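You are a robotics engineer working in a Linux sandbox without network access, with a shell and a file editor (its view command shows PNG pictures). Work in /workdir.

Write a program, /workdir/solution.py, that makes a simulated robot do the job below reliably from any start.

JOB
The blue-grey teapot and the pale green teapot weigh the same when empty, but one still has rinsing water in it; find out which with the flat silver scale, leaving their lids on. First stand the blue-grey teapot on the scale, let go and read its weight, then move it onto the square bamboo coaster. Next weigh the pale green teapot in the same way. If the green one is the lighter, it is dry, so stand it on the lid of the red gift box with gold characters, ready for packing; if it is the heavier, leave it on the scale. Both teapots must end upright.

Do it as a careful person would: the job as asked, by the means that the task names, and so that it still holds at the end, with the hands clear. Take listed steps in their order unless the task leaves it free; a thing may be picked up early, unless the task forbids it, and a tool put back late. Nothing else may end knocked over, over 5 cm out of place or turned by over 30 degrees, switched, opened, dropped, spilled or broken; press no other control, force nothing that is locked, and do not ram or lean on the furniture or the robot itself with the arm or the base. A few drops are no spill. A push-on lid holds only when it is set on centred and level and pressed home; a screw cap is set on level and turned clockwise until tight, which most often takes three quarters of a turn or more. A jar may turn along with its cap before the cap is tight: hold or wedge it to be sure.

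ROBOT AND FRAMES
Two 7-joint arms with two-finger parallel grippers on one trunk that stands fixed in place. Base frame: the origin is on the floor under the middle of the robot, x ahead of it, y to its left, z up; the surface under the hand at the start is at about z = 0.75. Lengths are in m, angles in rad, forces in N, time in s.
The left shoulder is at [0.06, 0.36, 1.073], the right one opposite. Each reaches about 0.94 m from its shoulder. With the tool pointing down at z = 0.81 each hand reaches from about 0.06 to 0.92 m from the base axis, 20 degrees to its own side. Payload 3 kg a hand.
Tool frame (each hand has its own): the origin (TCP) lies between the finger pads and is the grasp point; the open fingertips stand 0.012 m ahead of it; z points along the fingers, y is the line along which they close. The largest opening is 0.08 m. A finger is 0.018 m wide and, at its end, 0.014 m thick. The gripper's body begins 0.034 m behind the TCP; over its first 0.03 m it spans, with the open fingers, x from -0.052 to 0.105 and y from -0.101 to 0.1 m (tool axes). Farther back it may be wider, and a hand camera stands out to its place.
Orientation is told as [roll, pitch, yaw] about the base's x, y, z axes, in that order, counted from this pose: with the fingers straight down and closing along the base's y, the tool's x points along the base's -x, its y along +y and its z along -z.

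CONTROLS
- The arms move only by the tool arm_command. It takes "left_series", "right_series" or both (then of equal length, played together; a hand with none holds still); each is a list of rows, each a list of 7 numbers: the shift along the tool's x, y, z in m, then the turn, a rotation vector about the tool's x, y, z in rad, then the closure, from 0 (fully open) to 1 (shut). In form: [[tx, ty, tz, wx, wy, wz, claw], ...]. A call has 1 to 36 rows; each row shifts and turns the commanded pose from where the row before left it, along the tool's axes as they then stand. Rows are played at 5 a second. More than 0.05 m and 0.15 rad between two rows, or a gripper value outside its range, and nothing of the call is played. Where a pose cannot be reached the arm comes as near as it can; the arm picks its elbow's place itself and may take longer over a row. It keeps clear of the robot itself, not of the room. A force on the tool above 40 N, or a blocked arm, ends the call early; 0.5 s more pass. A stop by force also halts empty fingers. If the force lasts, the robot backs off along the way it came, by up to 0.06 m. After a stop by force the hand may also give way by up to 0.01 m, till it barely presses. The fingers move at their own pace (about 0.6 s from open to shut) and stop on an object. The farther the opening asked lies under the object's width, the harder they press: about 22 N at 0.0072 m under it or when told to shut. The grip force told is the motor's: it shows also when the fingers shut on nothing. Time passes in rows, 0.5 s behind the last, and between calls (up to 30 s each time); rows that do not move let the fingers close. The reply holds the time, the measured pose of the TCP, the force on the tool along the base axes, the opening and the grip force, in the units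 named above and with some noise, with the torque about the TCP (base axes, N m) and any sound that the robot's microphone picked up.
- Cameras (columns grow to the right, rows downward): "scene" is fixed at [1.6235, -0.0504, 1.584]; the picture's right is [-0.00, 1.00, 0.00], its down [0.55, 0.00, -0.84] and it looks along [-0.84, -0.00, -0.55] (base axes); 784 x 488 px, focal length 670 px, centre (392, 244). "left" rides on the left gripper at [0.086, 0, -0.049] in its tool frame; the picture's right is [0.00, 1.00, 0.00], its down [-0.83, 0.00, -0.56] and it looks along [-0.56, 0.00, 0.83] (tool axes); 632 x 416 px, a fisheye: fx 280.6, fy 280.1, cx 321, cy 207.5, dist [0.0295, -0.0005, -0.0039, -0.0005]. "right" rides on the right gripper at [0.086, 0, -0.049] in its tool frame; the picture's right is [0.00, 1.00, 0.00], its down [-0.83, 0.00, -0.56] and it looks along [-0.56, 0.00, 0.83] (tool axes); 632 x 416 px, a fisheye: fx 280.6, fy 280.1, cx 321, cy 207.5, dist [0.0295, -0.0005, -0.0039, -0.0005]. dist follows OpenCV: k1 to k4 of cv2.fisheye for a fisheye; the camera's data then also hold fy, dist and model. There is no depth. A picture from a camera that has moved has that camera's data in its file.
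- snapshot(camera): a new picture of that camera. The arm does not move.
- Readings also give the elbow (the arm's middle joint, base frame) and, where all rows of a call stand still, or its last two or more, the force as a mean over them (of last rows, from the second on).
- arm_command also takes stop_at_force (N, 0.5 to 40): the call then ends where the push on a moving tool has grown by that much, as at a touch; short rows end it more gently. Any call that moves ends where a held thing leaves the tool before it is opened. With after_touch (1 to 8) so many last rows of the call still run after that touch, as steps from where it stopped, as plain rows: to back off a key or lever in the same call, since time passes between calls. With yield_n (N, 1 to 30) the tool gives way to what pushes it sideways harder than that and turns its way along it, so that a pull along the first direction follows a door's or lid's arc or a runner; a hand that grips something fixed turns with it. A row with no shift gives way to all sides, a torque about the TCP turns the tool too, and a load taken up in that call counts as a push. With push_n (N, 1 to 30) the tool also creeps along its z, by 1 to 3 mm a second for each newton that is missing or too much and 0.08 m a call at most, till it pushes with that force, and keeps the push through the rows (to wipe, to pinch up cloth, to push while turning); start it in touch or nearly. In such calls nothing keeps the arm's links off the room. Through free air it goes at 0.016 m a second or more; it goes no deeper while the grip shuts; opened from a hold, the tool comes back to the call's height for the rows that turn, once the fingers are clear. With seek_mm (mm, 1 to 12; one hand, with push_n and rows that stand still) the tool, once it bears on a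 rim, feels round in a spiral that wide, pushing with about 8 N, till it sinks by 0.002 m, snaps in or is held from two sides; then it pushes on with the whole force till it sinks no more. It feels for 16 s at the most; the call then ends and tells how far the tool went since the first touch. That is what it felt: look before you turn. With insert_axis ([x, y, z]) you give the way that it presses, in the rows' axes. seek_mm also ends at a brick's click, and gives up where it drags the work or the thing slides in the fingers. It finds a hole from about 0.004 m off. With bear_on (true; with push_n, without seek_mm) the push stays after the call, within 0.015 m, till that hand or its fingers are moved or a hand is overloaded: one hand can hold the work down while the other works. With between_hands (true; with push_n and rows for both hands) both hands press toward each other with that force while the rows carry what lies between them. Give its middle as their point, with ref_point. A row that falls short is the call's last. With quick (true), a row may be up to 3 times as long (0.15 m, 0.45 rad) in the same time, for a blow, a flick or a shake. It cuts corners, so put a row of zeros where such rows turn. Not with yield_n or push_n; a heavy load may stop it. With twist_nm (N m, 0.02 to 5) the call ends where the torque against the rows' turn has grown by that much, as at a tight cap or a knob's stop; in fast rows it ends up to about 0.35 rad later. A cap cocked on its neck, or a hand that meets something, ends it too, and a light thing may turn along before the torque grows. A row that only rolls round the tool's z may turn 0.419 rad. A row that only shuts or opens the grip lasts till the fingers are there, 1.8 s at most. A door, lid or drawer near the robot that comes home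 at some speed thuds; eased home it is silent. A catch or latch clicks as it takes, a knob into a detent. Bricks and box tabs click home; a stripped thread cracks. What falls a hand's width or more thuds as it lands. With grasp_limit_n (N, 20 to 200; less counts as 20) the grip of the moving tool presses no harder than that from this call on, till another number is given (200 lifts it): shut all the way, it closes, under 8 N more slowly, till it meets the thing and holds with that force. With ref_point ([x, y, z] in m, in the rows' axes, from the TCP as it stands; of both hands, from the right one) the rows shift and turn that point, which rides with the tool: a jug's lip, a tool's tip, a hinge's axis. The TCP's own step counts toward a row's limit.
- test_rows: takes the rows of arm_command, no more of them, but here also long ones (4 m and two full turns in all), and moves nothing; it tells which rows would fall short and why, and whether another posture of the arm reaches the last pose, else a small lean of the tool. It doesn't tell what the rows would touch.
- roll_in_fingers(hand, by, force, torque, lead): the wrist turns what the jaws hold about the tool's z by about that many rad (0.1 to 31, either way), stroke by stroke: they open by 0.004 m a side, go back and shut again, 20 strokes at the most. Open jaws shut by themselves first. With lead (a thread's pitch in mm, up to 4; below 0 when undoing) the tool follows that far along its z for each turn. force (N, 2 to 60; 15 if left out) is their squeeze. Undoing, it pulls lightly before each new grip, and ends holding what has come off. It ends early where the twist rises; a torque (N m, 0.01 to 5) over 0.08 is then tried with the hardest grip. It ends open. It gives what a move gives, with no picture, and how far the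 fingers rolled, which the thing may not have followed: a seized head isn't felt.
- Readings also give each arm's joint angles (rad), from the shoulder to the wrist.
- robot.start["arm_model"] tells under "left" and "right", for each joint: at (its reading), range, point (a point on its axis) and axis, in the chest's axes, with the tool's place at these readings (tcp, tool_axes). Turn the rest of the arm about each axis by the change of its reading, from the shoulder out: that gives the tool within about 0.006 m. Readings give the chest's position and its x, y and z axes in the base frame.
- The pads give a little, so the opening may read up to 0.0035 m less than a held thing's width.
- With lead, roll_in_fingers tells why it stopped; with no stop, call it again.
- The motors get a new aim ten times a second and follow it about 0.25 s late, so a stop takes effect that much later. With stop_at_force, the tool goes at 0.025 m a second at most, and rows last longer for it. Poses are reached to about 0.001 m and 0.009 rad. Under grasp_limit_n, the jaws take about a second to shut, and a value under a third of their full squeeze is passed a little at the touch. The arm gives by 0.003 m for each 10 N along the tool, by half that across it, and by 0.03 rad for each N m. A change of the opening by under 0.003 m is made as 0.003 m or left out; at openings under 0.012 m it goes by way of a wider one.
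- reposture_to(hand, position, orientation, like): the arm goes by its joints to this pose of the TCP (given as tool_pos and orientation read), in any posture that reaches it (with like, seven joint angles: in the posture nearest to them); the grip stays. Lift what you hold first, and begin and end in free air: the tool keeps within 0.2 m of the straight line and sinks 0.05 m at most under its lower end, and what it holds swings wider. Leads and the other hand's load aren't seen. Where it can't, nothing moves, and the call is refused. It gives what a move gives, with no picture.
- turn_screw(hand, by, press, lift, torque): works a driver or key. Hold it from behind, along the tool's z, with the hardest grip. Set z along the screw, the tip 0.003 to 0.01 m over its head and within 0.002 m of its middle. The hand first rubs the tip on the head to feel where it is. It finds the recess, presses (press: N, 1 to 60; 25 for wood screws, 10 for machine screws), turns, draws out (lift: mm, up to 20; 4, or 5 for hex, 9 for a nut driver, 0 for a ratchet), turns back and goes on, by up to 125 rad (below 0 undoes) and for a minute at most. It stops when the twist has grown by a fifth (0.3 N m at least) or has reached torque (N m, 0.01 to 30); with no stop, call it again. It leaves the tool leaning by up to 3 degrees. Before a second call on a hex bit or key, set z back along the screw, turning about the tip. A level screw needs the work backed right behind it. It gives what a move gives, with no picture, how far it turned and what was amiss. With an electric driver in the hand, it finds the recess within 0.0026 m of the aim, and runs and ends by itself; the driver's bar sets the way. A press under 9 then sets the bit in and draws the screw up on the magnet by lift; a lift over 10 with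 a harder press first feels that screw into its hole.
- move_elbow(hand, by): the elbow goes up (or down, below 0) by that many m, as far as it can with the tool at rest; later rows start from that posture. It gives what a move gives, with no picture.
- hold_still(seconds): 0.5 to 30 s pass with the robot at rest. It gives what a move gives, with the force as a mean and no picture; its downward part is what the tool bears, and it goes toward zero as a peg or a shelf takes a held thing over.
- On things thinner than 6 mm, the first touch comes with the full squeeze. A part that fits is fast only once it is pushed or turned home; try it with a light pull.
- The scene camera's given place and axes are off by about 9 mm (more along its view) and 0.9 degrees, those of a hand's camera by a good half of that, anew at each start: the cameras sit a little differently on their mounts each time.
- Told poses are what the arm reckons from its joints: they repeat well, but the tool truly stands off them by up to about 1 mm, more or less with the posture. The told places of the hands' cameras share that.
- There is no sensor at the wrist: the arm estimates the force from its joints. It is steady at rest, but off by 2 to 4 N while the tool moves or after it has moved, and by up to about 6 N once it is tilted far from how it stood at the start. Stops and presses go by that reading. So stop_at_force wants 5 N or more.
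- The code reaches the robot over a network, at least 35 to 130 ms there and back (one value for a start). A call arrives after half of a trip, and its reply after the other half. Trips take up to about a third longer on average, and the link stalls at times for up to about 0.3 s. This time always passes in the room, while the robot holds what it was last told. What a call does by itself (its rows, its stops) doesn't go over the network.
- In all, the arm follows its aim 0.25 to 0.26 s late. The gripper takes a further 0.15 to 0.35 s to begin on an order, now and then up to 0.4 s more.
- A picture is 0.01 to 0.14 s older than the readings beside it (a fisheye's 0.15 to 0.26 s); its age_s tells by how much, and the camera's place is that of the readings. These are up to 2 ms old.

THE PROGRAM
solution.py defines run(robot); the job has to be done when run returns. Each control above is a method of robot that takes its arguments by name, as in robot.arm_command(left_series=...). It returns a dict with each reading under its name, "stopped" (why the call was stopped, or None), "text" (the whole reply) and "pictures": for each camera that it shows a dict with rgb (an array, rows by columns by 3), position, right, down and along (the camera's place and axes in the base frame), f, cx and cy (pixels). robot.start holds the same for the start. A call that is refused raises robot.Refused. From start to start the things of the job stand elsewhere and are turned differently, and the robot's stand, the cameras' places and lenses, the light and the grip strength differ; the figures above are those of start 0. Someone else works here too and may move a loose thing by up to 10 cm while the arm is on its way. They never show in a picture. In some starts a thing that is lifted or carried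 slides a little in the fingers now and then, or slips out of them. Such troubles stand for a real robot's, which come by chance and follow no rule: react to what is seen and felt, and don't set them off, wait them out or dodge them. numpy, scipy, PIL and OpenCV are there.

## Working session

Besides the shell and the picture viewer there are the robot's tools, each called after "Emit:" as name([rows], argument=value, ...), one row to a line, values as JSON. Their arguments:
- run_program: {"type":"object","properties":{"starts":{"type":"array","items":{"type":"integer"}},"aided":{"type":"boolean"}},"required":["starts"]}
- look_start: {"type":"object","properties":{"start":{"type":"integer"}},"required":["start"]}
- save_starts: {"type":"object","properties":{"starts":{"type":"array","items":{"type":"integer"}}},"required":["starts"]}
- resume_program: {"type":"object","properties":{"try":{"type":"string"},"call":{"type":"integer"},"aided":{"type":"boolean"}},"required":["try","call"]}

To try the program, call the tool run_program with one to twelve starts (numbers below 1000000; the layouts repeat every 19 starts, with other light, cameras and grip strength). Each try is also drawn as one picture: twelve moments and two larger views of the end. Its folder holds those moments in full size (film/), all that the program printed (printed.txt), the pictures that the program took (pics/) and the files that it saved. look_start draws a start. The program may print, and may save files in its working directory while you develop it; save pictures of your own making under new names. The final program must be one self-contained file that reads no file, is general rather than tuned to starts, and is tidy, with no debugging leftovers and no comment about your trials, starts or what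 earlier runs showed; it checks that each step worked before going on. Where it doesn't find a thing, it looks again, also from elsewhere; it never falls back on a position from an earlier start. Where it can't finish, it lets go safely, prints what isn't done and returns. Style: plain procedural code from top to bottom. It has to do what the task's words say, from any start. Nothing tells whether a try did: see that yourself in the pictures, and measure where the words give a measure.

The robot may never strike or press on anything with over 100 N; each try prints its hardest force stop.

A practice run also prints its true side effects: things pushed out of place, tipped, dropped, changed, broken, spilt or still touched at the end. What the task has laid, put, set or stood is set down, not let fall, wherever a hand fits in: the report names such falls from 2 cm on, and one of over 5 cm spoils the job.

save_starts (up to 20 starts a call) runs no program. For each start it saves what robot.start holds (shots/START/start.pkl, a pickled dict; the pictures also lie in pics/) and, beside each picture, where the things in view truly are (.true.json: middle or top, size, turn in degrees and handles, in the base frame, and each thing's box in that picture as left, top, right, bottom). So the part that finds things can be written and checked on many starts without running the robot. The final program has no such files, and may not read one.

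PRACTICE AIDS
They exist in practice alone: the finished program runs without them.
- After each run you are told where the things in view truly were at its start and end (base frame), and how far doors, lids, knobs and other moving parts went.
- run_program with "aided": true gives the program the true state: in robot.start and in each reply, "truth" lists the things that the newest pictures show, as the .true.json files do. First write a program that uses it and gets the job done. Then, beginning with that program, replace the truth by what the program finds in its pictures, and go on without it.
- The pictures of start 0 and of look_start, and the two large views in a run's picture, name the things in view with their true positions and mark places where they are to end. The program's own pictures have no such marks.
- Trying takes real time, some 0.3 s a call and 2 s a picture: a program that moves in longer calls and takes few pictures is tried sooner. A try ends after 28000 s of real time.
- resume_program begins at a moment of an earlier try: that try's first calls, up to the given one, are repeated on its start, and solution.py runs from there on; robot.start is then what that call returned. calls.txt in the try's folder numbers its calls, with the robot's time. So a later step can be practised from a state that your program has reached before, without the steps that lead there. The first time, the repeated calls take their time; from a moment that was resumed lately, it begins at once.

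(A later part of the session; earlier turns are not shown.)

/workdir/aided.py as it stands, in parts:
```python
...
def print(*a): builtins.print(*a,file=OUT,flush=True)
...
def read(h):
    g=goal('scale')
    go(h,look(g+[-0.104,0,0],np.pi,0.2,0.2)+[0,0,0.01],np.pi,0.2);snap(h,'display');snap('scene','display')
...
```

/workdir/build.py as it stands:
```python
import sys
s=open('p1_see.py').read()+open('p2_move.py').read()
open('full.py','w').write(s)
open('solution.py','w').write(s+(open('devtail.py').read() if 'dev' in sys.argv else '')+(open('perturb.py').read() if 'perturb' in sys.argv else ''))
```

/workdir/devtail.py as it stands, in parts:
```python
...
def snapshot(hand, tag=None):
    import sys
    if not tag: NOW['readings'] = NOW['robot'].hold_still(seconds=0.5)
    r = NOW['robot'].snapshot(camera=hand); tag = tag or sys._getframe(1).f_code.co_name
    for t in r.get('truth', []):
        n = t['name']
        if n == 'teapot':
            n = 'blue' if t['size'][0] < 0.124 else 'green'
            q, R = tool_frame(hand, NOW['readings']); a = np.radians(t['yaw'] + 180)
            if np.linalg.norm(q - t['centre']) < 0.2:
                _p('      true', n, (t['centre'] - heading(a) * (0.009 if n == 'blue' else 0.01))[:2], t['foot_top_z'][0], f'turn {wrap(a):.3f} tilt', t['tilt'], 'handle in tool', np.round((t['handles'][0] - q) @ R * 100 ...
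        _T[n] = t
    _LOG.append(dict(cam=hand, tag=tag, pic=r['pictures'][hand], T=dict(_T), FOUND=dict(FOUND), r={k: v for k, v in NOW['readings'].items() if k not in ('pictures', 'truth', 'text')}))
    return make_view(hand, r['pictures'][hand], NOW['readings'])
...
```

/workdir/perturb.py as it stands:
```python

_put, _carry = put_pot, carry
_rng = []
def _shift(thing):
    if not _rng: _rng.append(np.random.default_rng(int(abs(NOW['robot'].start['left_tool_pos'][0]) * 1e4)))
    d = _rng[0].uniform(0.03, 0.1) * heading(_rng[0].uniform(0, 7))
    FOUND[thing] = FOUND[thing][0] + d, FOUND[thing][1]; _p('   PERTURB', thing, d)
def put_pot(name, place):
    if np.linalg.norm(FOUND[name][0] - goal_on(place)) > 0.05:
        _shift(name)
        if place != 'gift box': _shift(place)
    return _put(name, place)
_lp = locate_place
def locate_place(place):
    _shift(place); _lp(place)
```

```bash
cd /workdir && for s in 103 105 106; do echo == $s; grep -E "LEAN|AFTER|STILL|find_leaning|true (blue|green).*tilt [1-9][0-9]|left the tool" runs/021_start$s/out.txt | sed 's/((view.*teapot//; s/handle in tool//; s/F \[.*stopped/stopped/; s/find_leaning_pot.*->/fit/' | awk '{k=$0; sub(/^ *[0-9.]+ */,"",k); if(k!=p) print; p=k}' | cut -c1-110 | head -42; done
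```

```text
== 103
  76.8 LEAN blue-grey teapot d 0.003 spot [0.5363 0.2099 0.768 ] turn 2.55
  85.4       true blue [0.5204 0.2076] 0.715 turn 2.356 tilt 39  
  91.1       true blue [0.5205 0.2077] 0.715 turn 2.374 tilt 39  
  95.2       true blue [0.5205 0.2077] 0.715 turn 2.374 tilt 38  
  95.2    fit ([0.5375 0.209  0.7681] lean[ 0.05 -0.75  0.  ] 0.406)
 148.2    fit ([0.4754 0.2116 0.7531] lean[0.05 0.   0.  ] 0.593)
 148.2 AFTER 0 views 6
 189.4 LEAN blue-grey teapot d -0.006 spot [0.5452 0.1622 0.768 ] turn 3.21
 207.3    fit ([0.5523 0.1627 0.7713] lean[ 0.  -0.1  0. ] 0.764)
 207.3 AFTER 0 views 3
 255.7 LEAN blue-grey teapot d 0.006 spot [0.6753 0.0798 0.768 ] turn 3.94
 264.1       true blue [0.6751 0.0655] 0.717 turn -2.478 tilt 38  
 272.2    fit ([0.6748 0.0829 0.768 ] lean[0.75 0.   0.  ] 0.397)
 322.6    fit ([0.6681 0.0248 0.7531] lean[ 0.   -0.05  0.  ] 0.421)
 322.6 AFTER 0 views 6
 514.5 LEAN pale green teapot d -0.009 spot [0.7223 0.0944 0.768 ] turn 4.24
 531.2    fit ([0.7213 0.0939 0.771 ] lean[0. 0. 0.] 0.741)
 531.2 AFTER 0 views 3
 576.3 LEAN pale green teapot d 0.013 spot [0.5294 0.201  0.768 ] turn 3.91
 584.8       true green [0.5192 0.2039] 0.716 turn -2.234 tilt 37  
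 592.9    fit ([0.5379 0.2015 0.7686] lean[ 0.   -0.75  0.  ] 0.317)
 645.2    fit ([0.4744 0.202  0.753 ] lean[0. 0. 0.] 0.450)
 645.2 AFTER 0 views 6
 688.4 LEAN pale green teapot d 0.017 spot [0.5251 0.1836 0.768 ] turn 2.78
 696.8       true green [0.5167 0.181 ] 0.72 turn 2.618 tilt 30  
 706.5    fit ([0.5329 0.1806 0.7631] lean[ 0.  -0.6  0. ] 0.396)
 760.2    fit ([0.4776 0.1891 0.753 ] lean[0. 0. 0.] 0.433)
 760.2 AFTER 0 views 6
 804.4 LEAN pale green teapot d 0.017 spot [0.5252 0.1469 0.768 ] turn 3.85
 812.9       true green [0.5047 0.1548] 0.707 turn -2.059 tilt 57  
 821.0    fit ([0.5203 0.156  0.7686] lean[ 0.05 -0.75  0.  ] 0.147)
 821.0 AFTER 57 views 3
 835.6       true green [0.5047 0.1548] 0.707 turn -2.059 tilt 57  
== 105
  74.7 LEAN blue-grey teapot d 0.001 spot [0.5331 0.2896 0.768 ] turn 3.63
  82.7       true blue [0.5191 0.2945] 0.718 turn -2.478 tilt 35  
  92.1    fit ([0.5372 0.2926 0.7662] lean[ 0.  -0.7  0. ] 0.452)
 146.7    fit ([0.4806 0.2883 0.7531] lean[-0.05  0.    0.  ] 0.766)
 146.7 AFTER 5 views 6
 161.6 STILL TILTED 5
 268.7 LEAN pale green teapot d 0.013 spot [0.6789 0.1713 0.768 ] turn 2.25
 277.1       true green [0.6834 0.156 ] 0.731 turn 2.025 tilt 26  
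 286.7    fit ([0.6829 0.1711 0.7601] lean[0.5 0.  0. ] 0.408)
 335.0    fit ([0.6905 0.1227 0.7531] lean[0.05 0.05 0.  ] 0.415)
 335.0 AFTER 0 views 6
 377.3 LEAN pale green teapot d 0.005 spot [0.6946 0.1799 0.768 ] turn 3.36
 385.7       true green [0.6953 0.1593] 0.732 turn 2.758 tilt 36  
 395.1    fit ([0.6959 0.1789 0.7688] lean[ 0.75 -0.1   0.  ] 0.292)
 445.5    fit ([0.6903 0.1307 0.753 ] lean[0. 0. 0.] 0.466)
 445.5 AFTER 0 views 6
 489.1 LEAN pale green teapot d 0.026 spot [0.6858 0.1581 0.768 ] turn 2.00
 497.3       true green [0.6847 0.1497] 0.737 turn 1.955 tilt 17  
 506.7    fit ([0.6851 0.1627 0.7576] lean[ 0.4  -0.05  0.  ] 0.409)
 556.2    fit ([0.6872 0.1137 0.7531] lean[0.05 0.   0.  ] 0.470)
 556.2 AFTER 0 views 6
 605.7 LEAN pale green teapot d 0.010 spot [0.7081 0.1742 0.768 ] turn 3.15
 614.1       true green [0.7047 0.1572] 0.732 turn 2.635 tilt 37  
 623.5    fit ([0.7103 0.1747 0.7683] lean[ 0.7  -0.25  0.  ] 0.321)
 674.1    fit ([0.6937 0.1346 0.7531] lean[0.05 0.   0.  ] 0.588)
 674.1 AFTER 0 views 6
 716.9 LEAN pale green teapot d -0.002 spot [0.7045 0.186  0.768 ] turn 3.19
 734.7    fit ([0.705  0.1879 0.7711] lean[0.05 0.   0.  ] 0.607)
 734.7 AFTER 0 views 3
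 777.8 LEAN pale green teapot d 0.001 spot [0.6861 0.1836 0.768 ] turn 3.35
 786.4       true green [0.6863 0.1604] 0.731 turn 2.775 tilt 32  
 795.9    fit ([0.6835 0.1799 0.7667] lean[0.7  0.05 0.  ] 0.352)
 846.8    fit ([0.6979 0.1405 0.7531] lean[0.05 0.   0.  ] 0.667)
 846.8 AFTER 0 views 6
== 106
  76.6 LEAN blue-grey teapot d 0.000 spot [0.5391 0.2338 0.768 ] turn 6.09
 104.4    fit ([0.5424 0.2333 0.7711] lean[ 0.   -0.05  0.  ] 0.804)
 104.4 AFTER 0 views 3
 153.3 LEAN blue-grey teapot d 0.027 spot [0.5124 0.2438 0.768 ] turn 2.62
 161.9       true blue [0.5057 0.2464] 0.734 turn 2.601 tilt 16  
 171.7    fit ([0.5169 0.2436 0.7556] lean[-0.05 -0.3   0.  ] 0.523)
 227.3    fit ([0.4787 0.2507 0.7531] lean[-0.05  0.    0.  ] 0.472)
 227.3 AFTER 4 views 6
 245.2 STILL TILTED 4
 356.4 LEAN pale green teapot d 0.009 spot [0.6868 0.1257 0.768 ] turn 3.87
 364.8       true green [0.6895 0.0993] 0.707 turn -2.810 tilt 58  
 372.9    fit ([0.6926 0.1147 0.7688] lean[ 0.75 -0.1   0.  ] 0.137)
 372.9 AFTER 58 views 3
 386.7       true green [0.6895 0.0993] 0.707 turn -2.810 tilt 58  
```

```bash
cd /workdir
python build.py && python - <<'E'
import ast,re
s=open('solution.py').read();t=ast.parse(s)
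names=[n.name for n in t.body if isinstance(n,ast.FunctionDef)]+[x.id for n in t.body if isinstance(n,ast.Assign) for tg in n.targets for x in ast.walk(tg) if isinstance(x,ast.Name)]
print('unused',[n for n in names if len(re.findall(r'\b'+n+r'\b',s))<2])
print('long',[(i+1,len(l)) for i,l in enumerate(s.split('\n')) if len(l)>120], len(s.split('\n')))
for f in t.body:
    if isinstance(f,ast.FunctionDef):
        st={x.id for x in ast.walk(f) if isinstance(x,ast.Name) and isinstance(x.ctx,ast.Store)}|{a.arg for a in f.args.args}
        ld={x.id for x in ast.walk(f) if isinstance(x,ast.Name) and isinstance(x.ctx,ast.Load)}
        if st-ld-{'_'}: print(f.name,st-ld)
E
sed -n '/^def glaze/,/^def map_bare/p' solution.py
```

```text
unused []
long [] 962
def glaze(view, name, points):
    """From 0 to 1, how much these points look like a teapot's glaze."""
    tones = sample(view, 'tone', points)
    return likeness(tones, POTS[name]['colour'], (0.13, 0.045)) * np.clip((tones[..., 2] + 1.2) / 0.4, 0, 1)


def likely_pots(views, name):
    """Foot and turn of the round things of a teapot's colour and size, the likeliest first."""
    cell = 0.0025
    points = grid(TABLE_MIDDLE, TABLE_SPAN, cell) + [0, 0, 0.035]
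    like = blend(views, [glaze(view, name, points) for view in views], points)
    radius = np.linalg.norm(grid((0, 0), 0.06, cell)[..., :2], axis=-1)
    scores = contrast(like, (radius - BODY_RADIUS) / cell)
    likely = []
    while len(likely) < 3 and scores.max() > 0.2:
        foot = points[peak(scores)] - [0, 0, 0.035]
        likely.append((foot, handle_turn(views, name, foot)[0]))
        scores[np.linalg.norm((points - foot)[..., :2], axis=-1) < 0.06] = 0
    return likely


def seam_scores(view, name, points, leans):
    """For each lean, a map of how well the round seam of a teapot's lid fits about these points."""
    light = sample(view, 'tone', points)[..., 2]
    lines = cv2.morphologyEx(cv2.GaussianBlur(np.nan_to_num(light), (0, 0), 1), cv2.MORPH_BLACKHAT,
                             cv2.getStructuringElement(cv2.MORPH_ELLIPSE, (9, 9)))
    lines = np.minimum(lines, 0.15) / 0.15
    stencil = grid((0, 0), 0.035, SEAM_CELL) * [1, 1, 0]
    rays = points.mean((0, 1)) + stencil - view['position']
    glazed = mean_over(np.nan_to_num(glaze(view, name, points)), np.linalg.norm(stencil, axis=-1) < 0.034)
    for lean in leans:
        up = lean.apply(UP)
        off = abs(np.linalg.norm(stencil - rays * (stencil @ up / (rays @ up))[..., None], axis=-1) - SEAM_RADIUS)
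        yield glazed * (mean_over(lines, off < 0.0007) - mean_over(lines, abs(off - 0.004) < 0.0015))


def find_pot(views, name, middle, span, leans=(UPRIGHT,)):
    """The lid that best fits these close views: the point a teapot's height under it, and a score."""
    points = grid(middle, span + BODY_RADIUS, SEAM_CELL)
    floors = floor_at(points)
    play = np.ones((2 * len(views) - 1,) * 2)
    best = (None, -np.inf)
    for floor in np.unique(floors):
        feet = points + (floor - TABLE) * UP
        for maps in zip(*(seam_scores(view, name, feet + POTS[name]['seam'] * UP, leans) for view in views)):
            scores = np.mean([cv2.dilate(one, play) for one in maps], 0) * (floors == floor)
            if scores.max() > best[1]:
                best = (feet[peak(scores)], scores.max())
    return best


def possible_leans(step):
    """Turns about level axes, this far apart, by which a teapot may lean."""
    turns = grid((0, 0), 0.75, step).reshape(-1, 3) * [1, 1, 0]
    return Rotation.from_rotvec(turns[np.linalg.norm(turns, axis=1) < 0.76])


def find_leaning_pot(views, name, middle):
    """The teapot that best fits these views, however it leans: its foot's middle, its lean and a score.

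    The lid's seam gives the place, and the outline of the body under it gives the lean.
    """
    seam = POTS[name]['seam'] * UP
    foot, score = find_pot(views, name, middle, 0.08, possible_leans(0.23))
    lid = foot + seam + 0.003 * UP
    around = grid(lid, 0.07, 0.001) + (lid[2] - TABLE) * UP
    leans = possible_leans(0.05)
    fits = np.zeros(len(leans))
    for view in views:
        like = np.nan_to_num(glaze(view, name, around))
        for index, axes in enumerate(leans.as_matrix()):
            eye = ((view['position'] - lid) @ axes + seam / 2) / BODY_AXES
            rays = (around - view['position']) @ axes / BODY_AXES
            off = np.linalg.norm(np.cross(eye, rays), axis=-1) / np.linalg.norm(rays, axis=-1)
            fits[index] += like[abs(off - 0.95) < 0.05].mean() - like[abs(off - 1.05) < 0.05].mean()
    lean = leans[int(np.argmax(fits))]
    return lid - lean.apply(seam), lean, score


def handle_turn(views, name, foot, expected=None, within=np.pi, lean=UPRIGHT):
    """The direction in which a thin bar, as light as the body, stands out from a teapot, and how clearly.

    The far side counts for less, since there the spout can look like a handle. An expected direction
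    counts for more, and only directions within the given angle of it count at all.
    """
    turns = np.radians(np.arange(360))
    out, across, up = lean.apply(heading(turns)), lean.apply(heading(turns + np.pi / 2))[:, None], lean.apply(UP)
    bar = foot + out[:, None] * HANDLE_ARC[:, :1] + up * HANDLE_ARC[:, 1:]
    maps = []
    for view in views:
        strips = np.array([sample(view, 'tone', bar + 0.001 * step * across) for step in range(-8, 9)])
        profile = strips.mean(2)
        middle, flanks = profile[5:-5].mean(0), [profile[:3].mean(0), profile[-3:].mean(0)]
        slopes = np.linalg.norm((profile[2:] - profile[:-2]) * [1, 2, 0.6], axis=-1)
        edges = np.minimum(slopes[2:6].max(0), slopes[-6:-2].max(0))
        edges += 0.7 * np.linalg.norm((middle - flanks) * [1, 2, 0.2], axis=-1).min(0)
        body = np.median(sample(view, 'tone', foot + 0.031 * out[None] + 0.05 * up)[..., 2])
        edges *= np.exp(-8 * np.maximum(body - 0.3 - strips[6:-6, ..., 2].min((0, 2)), 0) ** 2)
        facing = out @ (view['position'] - foot) / np.linalg.norm(view['position'] - foot)
        maps.append(edges * likeness(middle, POTS[name]['colour'], (0.15, 0.06)) * (1 + 0.7 * facing))
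    scores = blend(views, maps, bar[:, 0])
    scores = np.mean([np.roll(scores, shift) for shift in range(-2, 3)], 0)
    if expected is not None:
        off = abs(wrap(turns - expected))
        scores *= np.where(off < 0.25, 1, 0.6) * (off <= within)
    return turns[np.argmax(scores)], scores.max()


def map_bare_table(views):
```

```bash
cd /workdir && ls && grep -n "teapot's height" p1_see.py && cat build.py && wc -l solution.py
```

```text
aided.py
build.py
cache.py
calfit.py
cam.py
colstat.py
devtail.py
ev.py
evc.py
evh.py
evh2.py
evh3.py
evh4.py
evl.py
evl2.py
evl3.py
evl4.py
evm.py
evp.py
evx.py
fix2.pkl
full.py
glyph.py
glyphs.txt
he.py
leanexp.py
lib0.py
mont.py
off.py
p1_see.py
p2_move.py
padfit.py
perturb.py
pics
ring.py
ringobs.pkl
runs
sheet.py
shots
showlog.py
solution.py
start0
summ.py
t.py
t2.py
v
views2.pkl
views3.pkl
321:    """The lid that best fits these close views: the point a teapot's height under it, and a score."""
import sys
s=open('p1_see.py').read()+open('p2_move.py').read()
open('full.py','w').write(s)
open('solution.py','w').write(s+(open('devtail.py').read() if 'dev' in sys.argv else '')+(open('perturb.py').read() if 'perturb' in sys.argv else ''))
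961 solution.py
```

```bash
cd /workdir && sed -n 1,480p solution.py
```

```text
"""Weigh the blue-grey and the pale green teapot, and put each where it belongs.

The teapots are carried by the top of their handles. Everything is found with
the hand cameras, whose mounts are first calibrated on the finger pads.
"""
import itertools

import cv2
import numpy as np
from scipy.optimize import least_squares
from scipy.spatial.transform import Rotation

UP = np.array([0.0, 0.0, 1.0])
UPRIGHT = Rotation.identity()

# The robot. Lengths are in m, angles in rad.
SIDE = {'left': 1, 'right': -1}
SHOULDER = np.array([0.06, 0.36, 1.073])
CAMERA_PLACE = np.array([0.086, 0.0, -0.049])
CAMERA_AXES = Rotation.from_euler('YZ', [-0.597, np.pi / 2]).as_matrix()    # right, down, along
PAD_OUTLINE = np.array([[0.0093, 0.043, 0.008], [0.0093, 0.0483, 0.008], [0.0093, 0.0483, -0.0062],
                        [-0.0093, 0.0483, -0.0062], [-0.0093, 0.043, -0.0062]])
WIDE_OPEN, AJAR, SHUT = 0.08, 0.028, 0.0
REACH_MARGIN = 0.008
SURVEYS = (((0.36, 0.53, 0.7), 0.2), ((0.3, 0.47, 0.64), 0.06), ((0.42, 0.58, 0.7), 0.36))

# Points on the underside of a hand, from the tool: towards the camera, across and up.
HAND_UNDERSIDE = np.array([(0.02, y, -0.03) for y in (-0.02, 0, 0.02)]
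                          + [(x, y, 0.026) for x in (-0.03, 0.03) for y in np.linspace(-0.105, 0.105, 7)]
                          + [(x, y, 0.04) for x in (0.07, 0.115) for y in (-0.025, 0.025)])

# A teapot is carried at a speed along x, y and z, clear of what lies below, and
# no lower than where the hand passes over everything. It stops above its goal.
CARRY_SPEED = (0.07, 0.07, 0.025)
CLEARANCE = 0.018
LOWEST_CARRY = 0.839
HOVER = 0.042

# The table and the things on it. A colour is (red over blue, green over the
# other two) on a log scale, counted from the colour of the table top. A place
# counts as moved when it is seen farther off than its slack, and a teapot may
# stand as far from its middle as its leeway.
TABLE = 0.75
TABLE_MIDDLE = np.array([0.6, 0.0])
TABLE_SPAN = np.array([0.44, 0.6])
TALLEST = 0.115
MAP_CELL = 0.005
SEAM_CELL = 0.0005
SEAM_RADIUS = 0.0239
LEAST_SEAM = 0.24       # the score from which a lid's seam counts as seen
BODY_RADIUS = 0.0425
BODY_AXES = np.array([BODY_RADIUS, BODY_RADIUS, 0.034])
POT_HEIGHT = 0.076
POT_OUTLINE = np.array([0.07, *[0.048] * 5, 0.06, *[0.048] * 5])      # radii, from the handle round
HANDLE_ARC = np.array([(0.049, 0.049), (0.053, 0.048), (0.057, 0.046), (0.06, 0.043), (0.062, 0.04), (0.063, 0.036)])
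POTS = {
    'blue-grey teapot': {'colour': (-0.27, -0.03), 'seam': 0.056, 'grip': (0.0495, 0.050)},
    'pale green teapot': {'colour': (-0.29, 0.04), 'seam': 0.058, 'grip': (0.0515, 0.052)},
}
PLACES = {
    'scale': {'size': (0.22, 0.17), 'height': 0.018, 'colour': (-0.2, -0.02), 'spread': (0.13, 0.05),
              'least_score': 0.6, 'slack': 0.0, 'leeway': 0.028},
    'coaster': {'size': (0.075, 0.075), 'height': 0.007, 'colour': (0.5, 0.08), 'spread': (0.26, 0.1),
                'least_score': 0.28, 'slack': 0.004, 'leeway': 0.004},
    'gift box': {'size': (0.15, 0.2), 'height': 0.1, 'colour': (0.85, -0.45), 'spread': (0.6, 0.3),
                 'least_score': 0.35, 'slack': 0.02, 'leeway': 0.02},
}
PAN_AT = 0.018          # along the scale's turn, from its middle
DISPLAY_AT = -0.084
DISPLAY_SIZE = (0.023, 0.058)
DISPLAY_COLOUR = (-0.2, 0.05)
DIGIT_PITCH = 0.0113
DIGITS = [
    '   +###+     +##+     +####+    +####+       +##+  +#######    +###+   ########+  +####+    +####+  ',
    '  ######+   +####    +######+  +######+     +###+  ########   ######+  ########+ +#######  +######+ ',
    ' +##  ###  +#####    ###  ###  ##+  ###     ####+  ###       +##+ ###       +##  ###  +##+ ###  ### ',
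    ' ##+  +##  ++ ###    ##+  +##  ++   +##    +#+##+  ##+       ##+            ##+  ##+  +##++##+  +##+',
    ' ##+   ##+    ###         +##       ###   +## ##+  ##+++++   ##+ ++        +##   ###  +## +##+   ##+',
    ' ##+   ##+    ###        +###    ++###+   ##  ##+  #######+ +##+####+      ##+    ######+  ##+  +##+',
    ' ##+   ##+    ###       +###     +###+   +#+  ##+  ###++###++###++###     ###     ######+  ###++###+',
    ' ##+   ##+    ###      +###       ++### +##   ##+        ##++##+  +##+    ##+    ###  +##+  #######+',
    ' ##+   ##+    ###     +##+          +##+#########+       ### ##+   ##+   +##    +##+   ##+   ++  ##+',
    ' ##+  +##     ###    +##+     +##   +##+########## ++    ##+ ##+   ##+   ##+    +##+   ##+  +   +## ',
    ' +##+ ###     ###    ###+++++ +##+  ###+     +##+  ###  ###+ +##+ +##    ##+     ###  +##+ ### +### ',
    '  ######+  #########+########+ ########       ##+  +######+   ######+   +##+     +#######  +######  ',
    '   +##+    +#######++########+  +####+        ##    +####+     +###+    +##       ++###+    +###+   ',
]

# What the program has learnt so far in this run.
MOUNT = {}      # hand -> shift and turn of its camera, in the camera's axes
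WOOD = {}       # hand -> colour and brightness of the table top in its camera
FOUND = {}      # name -> (middle of a teapot's foot or of a place's top, turn)
ORDERED = {}    # hand -> the tool's frame that was last asked for
OPENING = {}    # hand -> the opening that was last asked for
NOW = {}        # the robot, its newest readings and the map of bare table


# ---------------------------------------------------------------- geometry

def heading(turn):
    """Level unit vectors that point along the given turns."""
    turn = np.asarray(turn, float)
    return np.stack([np.cos(turn), np.sin(turn), 0 * turn], -1)


def wrap(angle):
    return (angle + np.pi) % (2 * np.pi) - np.pi


def grid(middle, span, cell):
    """Points on the table top, up to span from the middle."""
    x, y = (m + cell * np.arange(-round(s / cell), round(s / cell) + 1)
            for m, s in zip(middle, np.broadcast_to(span, 2)))
    return np.stack(np.broadcast_arrays(x[:, None], y[None], TABLE), -1)


def beyond_edge(points, middle, turn, size):
    """How far points lie outside a level rectangle; below 0 inside it."""
    offset = points[..., :2] - middle[:2]
    return np.maximum(abs(offset @ heading(turn)[:2]) - size[0] / 2,
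                      abs(offset @ heading(turn + np.pi / 2)[:2]) - size[1] / 2)


def distance_to(thing, points):
    """How far points lie beside a place or a teapot's body."""
    if thing in PLACES:
        return beyond_edge(points, *FOUND[thing], PLACES[thing]['size'])
    return np.linalg.norm((points - FOUND[thing][0])[..., :2], axis=-1) - BODY_RADIUS


def floor_at(points):
    """Height of the surface that a teapot would stand on at these points."""
    floor = np.full(points.shape[:-1], TABLE)
    for place in PLACES.keys() & FOUND.keys():
        floor[distance_to(place, points) < 0.01] = FOUND[place][0][2]
    return floor


def peak(scores):
    return np.unravel_index(np.argmax(scores), scores.shape)


# ---------------------------------------------------------------- pictures

def tool_frame(hand, readings):
    axes = Rotation.from_euler('xyz', readings[hand + '_orientation']).as_matrix()
    return np.array(readings[hand + '_tool_pos'], float), axes * [-1, 1, -1]


def make_view(hand, picture, readings):
    """A hand camera's picture with its log colours and the tool's frame."""
    red, green, blue = np.moveaxis(np.log(picture['rgb'].astype(np.float32) + 8), -1, 0)
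    return dict(picture, hand=hand, tool=tool_frame(hand, readings), opening=readings[hand + '_gripper_width'],
                tone=np.dstack([red - blue, green - (red + blue) / 2, (red + green + blue) / 3]))


def tool_pixels(view, points, mount=None):
    """Where points that are given in the tool's frame lie in the fisheye picture."""
    mount = MOUNT[view['hand']] if mount is None else mount
    local = (points - CAMERA_PLACE - mount[:3]) @ (CAMERA_AXES @ Rotation.from_rotvec(mount[3:]).as_matrix())
    radius = np.hypot(local[..., 0], local[..., 1]) + 1e-9
    angle = np.minimum(np.arctan2(radius, local[..., 2]), 1.5)
    bent = angle * np.polyval([*view['dist'][::-1], 1], angle ** 2)
    return local[..., :2] * (bent / radius)[..., None] * [view['f'], view['fy']] + [view['cx'], view['cy']]


def pick(image, spots):
    """Values of an image at a table of pixel spots; NaN outside the image."""
    spots = spots.astype(np.float32)
    return cv2.remap(image, spots[..., 0], spots[..., 1], cv2.INTER_LINEAR, borderValue=(np.nan,) * 4)


def sample(view, layer, points):
    """Values of one of a view's layers at a table of base-frame points."""
    place, axes = view['tool']
    return pick(view[layer], tool_pixels(view, (points - place) @ axes))


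def calibrate_mount(views):
    """The shift and turn of a camera with which the open pads' outline fits its pictures."""
    view = views[0]
    light = cv2.GaussianBlur(np.exp(np.max([view['tone'][..., 2] for view in views], 0)), (0, 0), 0.7)
    edges = PAD_OUTLINE[:-1] + np.linspace(0.15, 0.85, 10)[:, None, None] * np.diff(PAD_OUTLINE, axis=0)
    pads = np.array([edges * [1, -1, 1], edges])
    mount = np.zeros(6)
    along = np.diff(tool_pixels(view, pads[:, [0, -1]], mount), axis=1)
    outward = along[..., ::-1] * [[[[-1, 1]]], [[[1, -1]]]] / np.linalg.norm(along, axis=-1, keepdims=True)

    def darkness(outlines, gap):
        outer, inner = (pick(light, (outlines + way * outward).reshape(len(outlines), -1, 2)) for way in (gap, -gap))
        return np.nan_to_num(np.tanh((outer - inner) / 50)).reshape(outlines.shape[:-1]).mean(2) @ [1, 2, 2, 1]

    def mount_for(outlines):
        return least_squares(lambda m: np.r_[(tool_pixels(view, pads, m) - outlines).mean((1, 2)).ravel() / 0.3,
                                             m[:3] / 0.005, m[3:] / 0.008], mount, x_scale=0.005).x

    shifts = 0.0017 * (np.indices((31, 31, 31)).reshape(3, -1).T - 15)
    outlines = tool_pixels(view, pads + shifts[:, None, None, None], mount)
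    mount = mount_for(outlines[np.argmax(darkness(outlines, 3.5).sum(1))])
    for reach, gap in ((8, 2), (1.5, 1.2)):
        outlines = tool_pixels(view, pads, mount) + grid((0, 0), reach, reach / 12)[..., :2].reshape(-1, 1, 1, 1, 2)
        mount = mount_for(outlines[np.argmax(darkness(outlines, gap), 0), [0, 1]])
    return mount


def wood_tone(views):
    """The commonest tone on the table top."""
    tones = np.concatenate([sample(view, 'tone', grid(TABLE_MIDDLE, (0.35, 0.35), 0.005)).reshape(-1, 3)
                            for view in views])
    tones = tones[np.isfinite(tones[:, 0])]
    wood = np.median(tones, 0)
    for _ in range(3):
        wood = np.median(tones[(abs(tones[:, 0] - wood[0]) < 0.25) & (tones[:, 2] > wood[2] - 0.3)], 0)
    return wood


def clean_view(view):
    """Count a view's tones from the table's, and blank the gripper and the lens's rim."""
    rows, columns = np.indices(view['tone'].shape[:2])
    hidden = (np.hypot(columns - view['cx'], rows - view['cy']) > 1.07 * view['f']).astype(np.uint8)
    half = view['opening'] / 2
    fingertip = [(x, half + y, z) for x in (-0.011, 0.011) for y in (-0.001, 0.014) for z in (-0.008, 0.01)]
    shank = [(x, half + y, z) for x in (-0.012, 0.012) for y, z in
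             ((0.007, -0.005), (0.015, -0.005), (0.0, -0.034), (0.033, -0.034), (0.031, -0.022))]
    parts = [np.array(part) * [1, side, 1] for part in (fingertip, shank) for side in (-1, 1)]
    parts += [np.array([(x, y + dy, z) for x in (-0.02, 0.03) for dy in (0, 0.02) for z in (-0.032, -0.05)])
              for y in np.arange(-0.11, 0.1, 0.02)]
    for part in parts:
        cv2.fillConvexPoly(hidden, cv2.convexHull(tool_pixels(view, part).astype(np.int32)), 1)
    view['tone'] -= WOOD[view['hand']]
    view['tone'][hidden > 0] = np.nan
    return view


def likeness(tones, colour, spread):
    """From 0 to 1, how well tones match a colour."""
    return np.exp(-0.5 * (((tones[..., :2] - colour) / spread) ** 2).sum(-1)).astype(np.float32)


def blend(views, maps, points):
    """Mean of the views' maps where they saw anything; nearer cameras count for more."""
    weights = np.array([np.isfinite(values) / ((points - view['position']) ** 2).sum(-1) ** 3
                        for view, values in zip(views, maps)])
    return ((np.nan_to_num(maps) * weights).sum(0) / (weights.sum(0) + 1e-9)).astype(np.float32)


def mean_over(values, shape):
    """Mean of a map over a shape that is centred on each of its cells in turn."""
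    return cv2.filter2D(values, -1, (shape / shape.sum()).astype(np.float32), borderType=cv2.BORDER_CONSTANT)


def contrast(like, beyond):
    """How well a shape, given by the distance in cells beyond its edge, stands out on a map."""
    inside = (mean_over(like, beyond < 0) + mean_over(like, abs(beyond + 1.5) < 1.5)) / 2
    return inside - mean_over(like, abs(beyond - 2) < 1.5)


# ---------------------------------------------------------------- finding things

def find_place(views, name, middle, span):
    """The best rectangle of a place's size and colour: its top's middle, its turn and a score.

    The scale is also known by its display, which lies opposite to its turn.
    """
    place = PLACES[name]
    size = place['size']
    cell = max(size) / 40
    points = grid(middle, span + max(size), cell) + [0, 0, place['height']]
    tones = [sample(view, 'tone', points) for view in views]
    like = blend(views, [likeness(tone, place['colour'], place['spread']) for tone in tones], points)
    green = blend(views, [likeness(tone, DISPLAY_COLOUR, (0.15, 0.03)) for tone in tones], points)
    stencil = grid((0, 0), 0.85 * max(size), cell)
    best = (None, None, -np.inf)
    for turn in np.arange(0, 2 * np.pi if name == 'scale' else np.pi, np.pi / 36):
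        scores = contrast(like, beyond_edge(stencil, np.zeros(2), turn, size) / cell)
        if name == 'scale':
            display = beyond_edge(stencil, DISPLAY_AT * heading(turn), turn, DISPLAY_SIZE) / cell
            scores += 0.5 * contrast(green, display)
        if scores.max() > best[2]:
            best = (points[peak(scores)], turn, scores.max())
    return best


def glaze(view, name, points):
    """From 0 to 1, how much these points look like a teapot's glaze."""
    tones = sample(view, 'tone', points)
    return likeness(tones, POTS[name]['colour'], (0.13, 0.045)) * np.clip((tones[..., 2] + 1.2) / 0.4, 0, 1)


def likely_pots(views, name):
    """Foot and turn of the round things of a teapot's colour and size, the likeliest first."""
    cell = 0.0025
    points = grid(TABLE_MIDDLE, TABLE_SPAN, cell) + [0, 0, 0.035]
    like = blend(views, [glaze(view, name, points) for view in views], points)
    radius = np.linalg.norm(grid((0, 0), 0.06, cell)[..., :2], axis=-1)
    scores = contrast(like, (radius - BODY_RADIUS) / cell)
    likely = []
    while len(likely) < 3 and scores.max() > 0.2:
        foot = points[peak(scores)] - [0, 0, 0.035]
        likely.append((foot, handle_turn(views, name, foot)[0]))
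        scores[np.linalg.norm((points - foot)[..., :2], axis=-1) < 0.06] = 0
    return likely


def seam_scores(view, name, points, leans):
    """For each lean, a map of how well the round seam of a teapot's lid fits about these points."""
    light = sample(view, 'tone', points)[..., 2]
    lines = cv2.morphologyEx(cv2.GaussianBlur(np.nan_to_num(light), (0, 0), 1), cv2.MORPH_BLACKHAT,
                             cv2.getStructuringElement(cv2.MORPH_ELLIPSE, (9, 9)))
    lines = np.minimum(lines, 0.15) / 0.15
    stencil = grid((0, 0), 0.035, SEAM_CELL) * [1, 1, 0]
    rays = points.mean((0, 1)) + stencil - view['position']
    glazed = mean_over(np.nan_to_num(glaze(view, name, points)), np.linalg.norm(stencil, axis=-1) < 0.034)
    for lean in leans:
        up = lean.apply(UP)
        off = abs(np.linalg.norm(stencil - rays * (stencil @ up / (rays @ up))[..., None], axis=-1) - SEAM_RADIUS)
        yield glazed * (mean_over(lines, off < 0.0007) - mean_over(lines, abs(off - 0.004) < 0.0015))


def find_pot(views, name, middle, span, leans=(UPRIGHT,)):
    """The lid that best fits these close views: the point a teapot's height under it, and a score."""
    points = grid(middle, span + BODY_RADIUS, SEAM_CELL)
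    floors = floor_at(points)
    play = np.ones((2 * len(views) - 1,) * 2)
    best = (None, -np.inf)
    for floor in np.unique(floors):
        feet = points + (floor - TABLE) * UP
        for maps in zip(*(seam_scores(view, name, feet + POTS[name]['seam'] * UP, leans) for view in views)):
            scores = np.mean([cv2.dilate(one, play) for one in maps], 0) * (floors == floor)
            if scores.max() > best[1]:
                best = (feet[peak(scores)], scores.max())
    return best


def possible_leans(step):
    """Turns about level axes, this far apart, by which a teapot may lean."""
    turns = grid((0, 0), 0.75, step).reshape(-1, 3) * [1, 1, 0]
    return Rotation.from_rotvec(turns[np.linalg.norm(turns, axis=1) < 0.76])


def find_leaning_pot(views, name, middle):
    """The teapot that best fits these views, however it leans: its foot's middle, its lean and a score.

    The lid's seam gives the place, and the outline of the body under it gives the lean.
    """
    seam = POTS[name]['seam'] * UP
    foot, score = find_pot(views, name, middle, 0.08, possible_leans(0.23))
    lid = foot + seam + 0.003 * UP
    around = grid(lid, 0.07, 0.001) + (lid[2] - TABLE) * UP
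    leans = possible_leans(0.05)
    fits = np.zeros(len(leans))
    for view in views:
        like = np.nan_to_num(glaze(view, name, around))
        for index, axes in enumerate(leans.as_matrix()):
            eye = ((view['position'] - lid) @ axes + seam / 2) / BODY_AXES
            rays = (around - view['position']) @ axes / BODY_AXES
            off = np.linalg.norm(np.cross(eye, rays), axis=-1) / np.linalg.norm(rays, axis=-1)
            fits[index] += like[abs(off - 0.95) < 0.05].mean() - like[abs(off - 1.05) < 0.05].mean()
    lean = leans[int(np.argmax(fits))]
    return lid - lean.apply(seam), lean, score


def handle_turn(views, name, foot, expected=None, within=np.pi, lean=UPRIGHT):
    """The direction in which a thin bar, as light as the body, stands out from a teapot, and how clearly.

    The far side counts for less, since there the spout can look like a handle. An expected direction
    counts for more, and only directions within the given angle of it count at all.
    """
    turns = np.radians(np.arange(360))
    out, across, up = lean.apply(heading(turns)), lean.apply(heading(turns + np.pi / 2))[:, None], lean.apply(UP)
    bar = foot + out[:, None] * HANDLE_ARC[:, :1] + up * HANDLE_ARC[:, 1:]
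    maps = []
    for view in views:
        strips = np.array([sample(view, 'tone', bar + 0.001 * step * across) for step in range(-8, 9)])
        profile = strips.mean(2)
        middle, flanks = profile[5:-5].mean(0), [profile[:3].mean(0), profile[-3:].mean(0)]
        slopes = np.linalg.norm((profile[2:] - profile[:-2]) * [1, 2, 0.6], axis=-1)
        edges = np.minimum(slopes[2:6].max(0), slopes[-6:-2].max(0))
        edges += 0.7 * np.linalg.norm((middle - flanks) * [1, 2, 0.2], axis=-1).min(0)
        body = np.median(sample(view, 'tone', foot + 0.031 * out[None] + 0.05 * up)[..., 2])
        edges *= np.exp(-8 * np.maximum(body - 0.3 - strips[6:-6, ..., 2].min((0, 2)), 0) ** 2)
        facing = out @ (view['position'] - foot) / np.linalg.norm(view['position'] - foot)
        maps.append(edges * likeness(middle, POTS[name]['colour'], (0.15, 0.06)) * (1 + 0.7 * facing))
    scores = blend(views, maps, bar[:, 0])
    scores = np.mean([np.roll(scores, shift) for shift in range(-2, 3)], 0)
    if expected is not None:
        off = abs(wrap(turns - expected))
        scores *= np.where(off < 0.25, 1, 0.6) * (off <= within)
    return turns[np.argmax(scores)], scores.max()


def map_bare_table(views):
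    """For each cell of the table, whether two views show it within a wide patch of smooth wood or known things."""
    points = grid(TABLE_MIDDLE, TABLE_SPAN, MAP_CELL)
    known = np.any([distance_to(thing, points) < 0.014 for thing in FOUND], 0)
    votes = np.zeros(points.shape[:2])
    for view in views:
        tone = cv2.GaussianBlur(view['tone'], (0, 0), 1.5)
        slope = np.hypot(*np.gradient(tone[..., 2]))
        wood = (likeness(tone, (0.03, 0.005), (0.22, 0.06)) > 0.5) & (abs(tone[..., 2] + 0.33) < 0.57) & (slope < 0.03)
        wood = cv2.morphologyEx(wood.astype(np.uint8), cv2.MORPH_CLOSE, np.ones((3, 3)))
        view['wood'] = cv2.erode(wood, np.ones((3, 3))).astype(np.float32)
        bare = ((sample(view, 'wood', points) > 0.5) | known).astype(np.uint8)
        votes += cv2.morphologyEx(bare, cv2.MORPH_OPEN, cv2.getStructuringElement(cv2.MORPH_ELLIPSE, (13, 13)))
    return cv2.morphologyEx((votes >= 2).astype(np.uint8), cv2.MORPH_CLOSE, np.ones((3, 3)))


def read_display(view):
    """The three-digit weight on the scale's display, or None if it is not clearly legible."""
    middle, turn = FOUND['scale']
    page = grid((0, 0), (0.02, 0.045), DIGIT_PITCH / 20)[..., :2]
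    light = sample(view, 'tone', middle + DISPLAY_AT * heading(turn) - page @ heading([turn, turn + np.pi / 2]))[..., 2]
    light = cv2.GaussianBlur(np.exp(np.nan_to_num(light)), (0, 0), 0.7)
    ink = 1 - light / (cv2.morphologyEx(light, cv2.MORPH_CLOSE, np.ones((13, 13))) + 1e-6)
    font = np.array([[' +#'.index(mark) for mark in row] for row in DIGITS], np.float32)
    font = cv2.GaussianBlur(cv2.resize(font, None, fx=2, fy=2), (0, 0), 0.7)
    fits = np.array([cv2.dilate(cv2.matchTemplate(ink, glyph, cv2.TM_CCOEFF_NORMED), np.ones((3, 3)))
                     for glyph in np.hsplit(font, 10)])
    slots = np.array([fits[..., :-40], fits[..., 20:-20], fits[..., 40:]])
    row, column = peak(slots.max(1).sum(0))
    fits = slots[..., row, column]
    second, best = np.sort(fits)[:, -2:].T
    if best.min() > 0.78 and ((1 - second) / (1 - best)).min() > 1.4:
        return int(fits.argmax(1) @ [100, 10, 1])
    return None


# ---------------------------------------------------------------- moving a hand
# A pose is (x, y, z, turn, tilt). The turn is the side on which the camera
# stands; a tilt above 0 makes the fingers point towards that side.

def other(hand):
    return 'left' if hand == 'right' else 'right'


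def hand_near(thing):
    return 'left' if FOUND[thing][0][1] > 0 else 'right'


def present_frame(hand):
    """The frame from which the next rows count: the measured one, unless the arm fell short."""
    place, axes = tool_frame(hand, NOW['readings'])
    if hand in ORDERED and np.linalg.norm(ORDERED[hand][0] - place) > 0.008:
        return ORDERED[hand]
    return place, axes


def present_pose(hand):
    place, axes = present_frame(hand)
    return np.r_[place, np.arctan2(axes[1, 0], axes[0, 0]), np.arcsin(axes[2, 0])]


def tool_axes(pose):
    return Rotation.from_euler('ZY', [pose[3], -pose[4]]).as_matrix() * [1, -1, -1]


def raised(pose, height):
    return pose + [0, 0, height, 0, 0]


def wrist_turn(hand, poses):
    """How far the arm's last joint stands from the middle of its range."""
    out = poses[..., :3] - SHOULDER * [1, SIDE[hand], 1]
    return wrap(poses[..., 3] - np.arctan2(out[..., 1], out[..., 0]) - np.pi + SIDE[hand] * np.pi / 4)


def reachable(hand, poses):
    """Whether the arm reaches all of these poses without being fully stretched, folded or twisted."""
    poses = np.atleast_2d(poses)
    out = poses[:, :3] - SHOULDER * [1, SIDE[hand], 1]
    fingers = heading(poses[:, 3]) * np.sin(poses[:, 4:]) - np.cos(poses[:, 4:]) * [0, 0, 1]
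    along = (out * fingers).sum(1)
    across = np.sqrt((out ** 2).sum(1) - along ** 2)
    return bool(np.all((np.hypot(along - 0.207, across - 0.088) < 0.7194 - REACH_MARGIN)
                       & (np.hypot(out[:, 0], out[:, 1]) > 0.28) & (abs(wrist_turn(hand, poses)) < 2.75)))


def route(hand, start, end, shares, pivot=0.0):
    """Poses on a way that is straight for the point lying pivot from the tool, opposite the camera."""
    ends = np.array([start, end], float)
```

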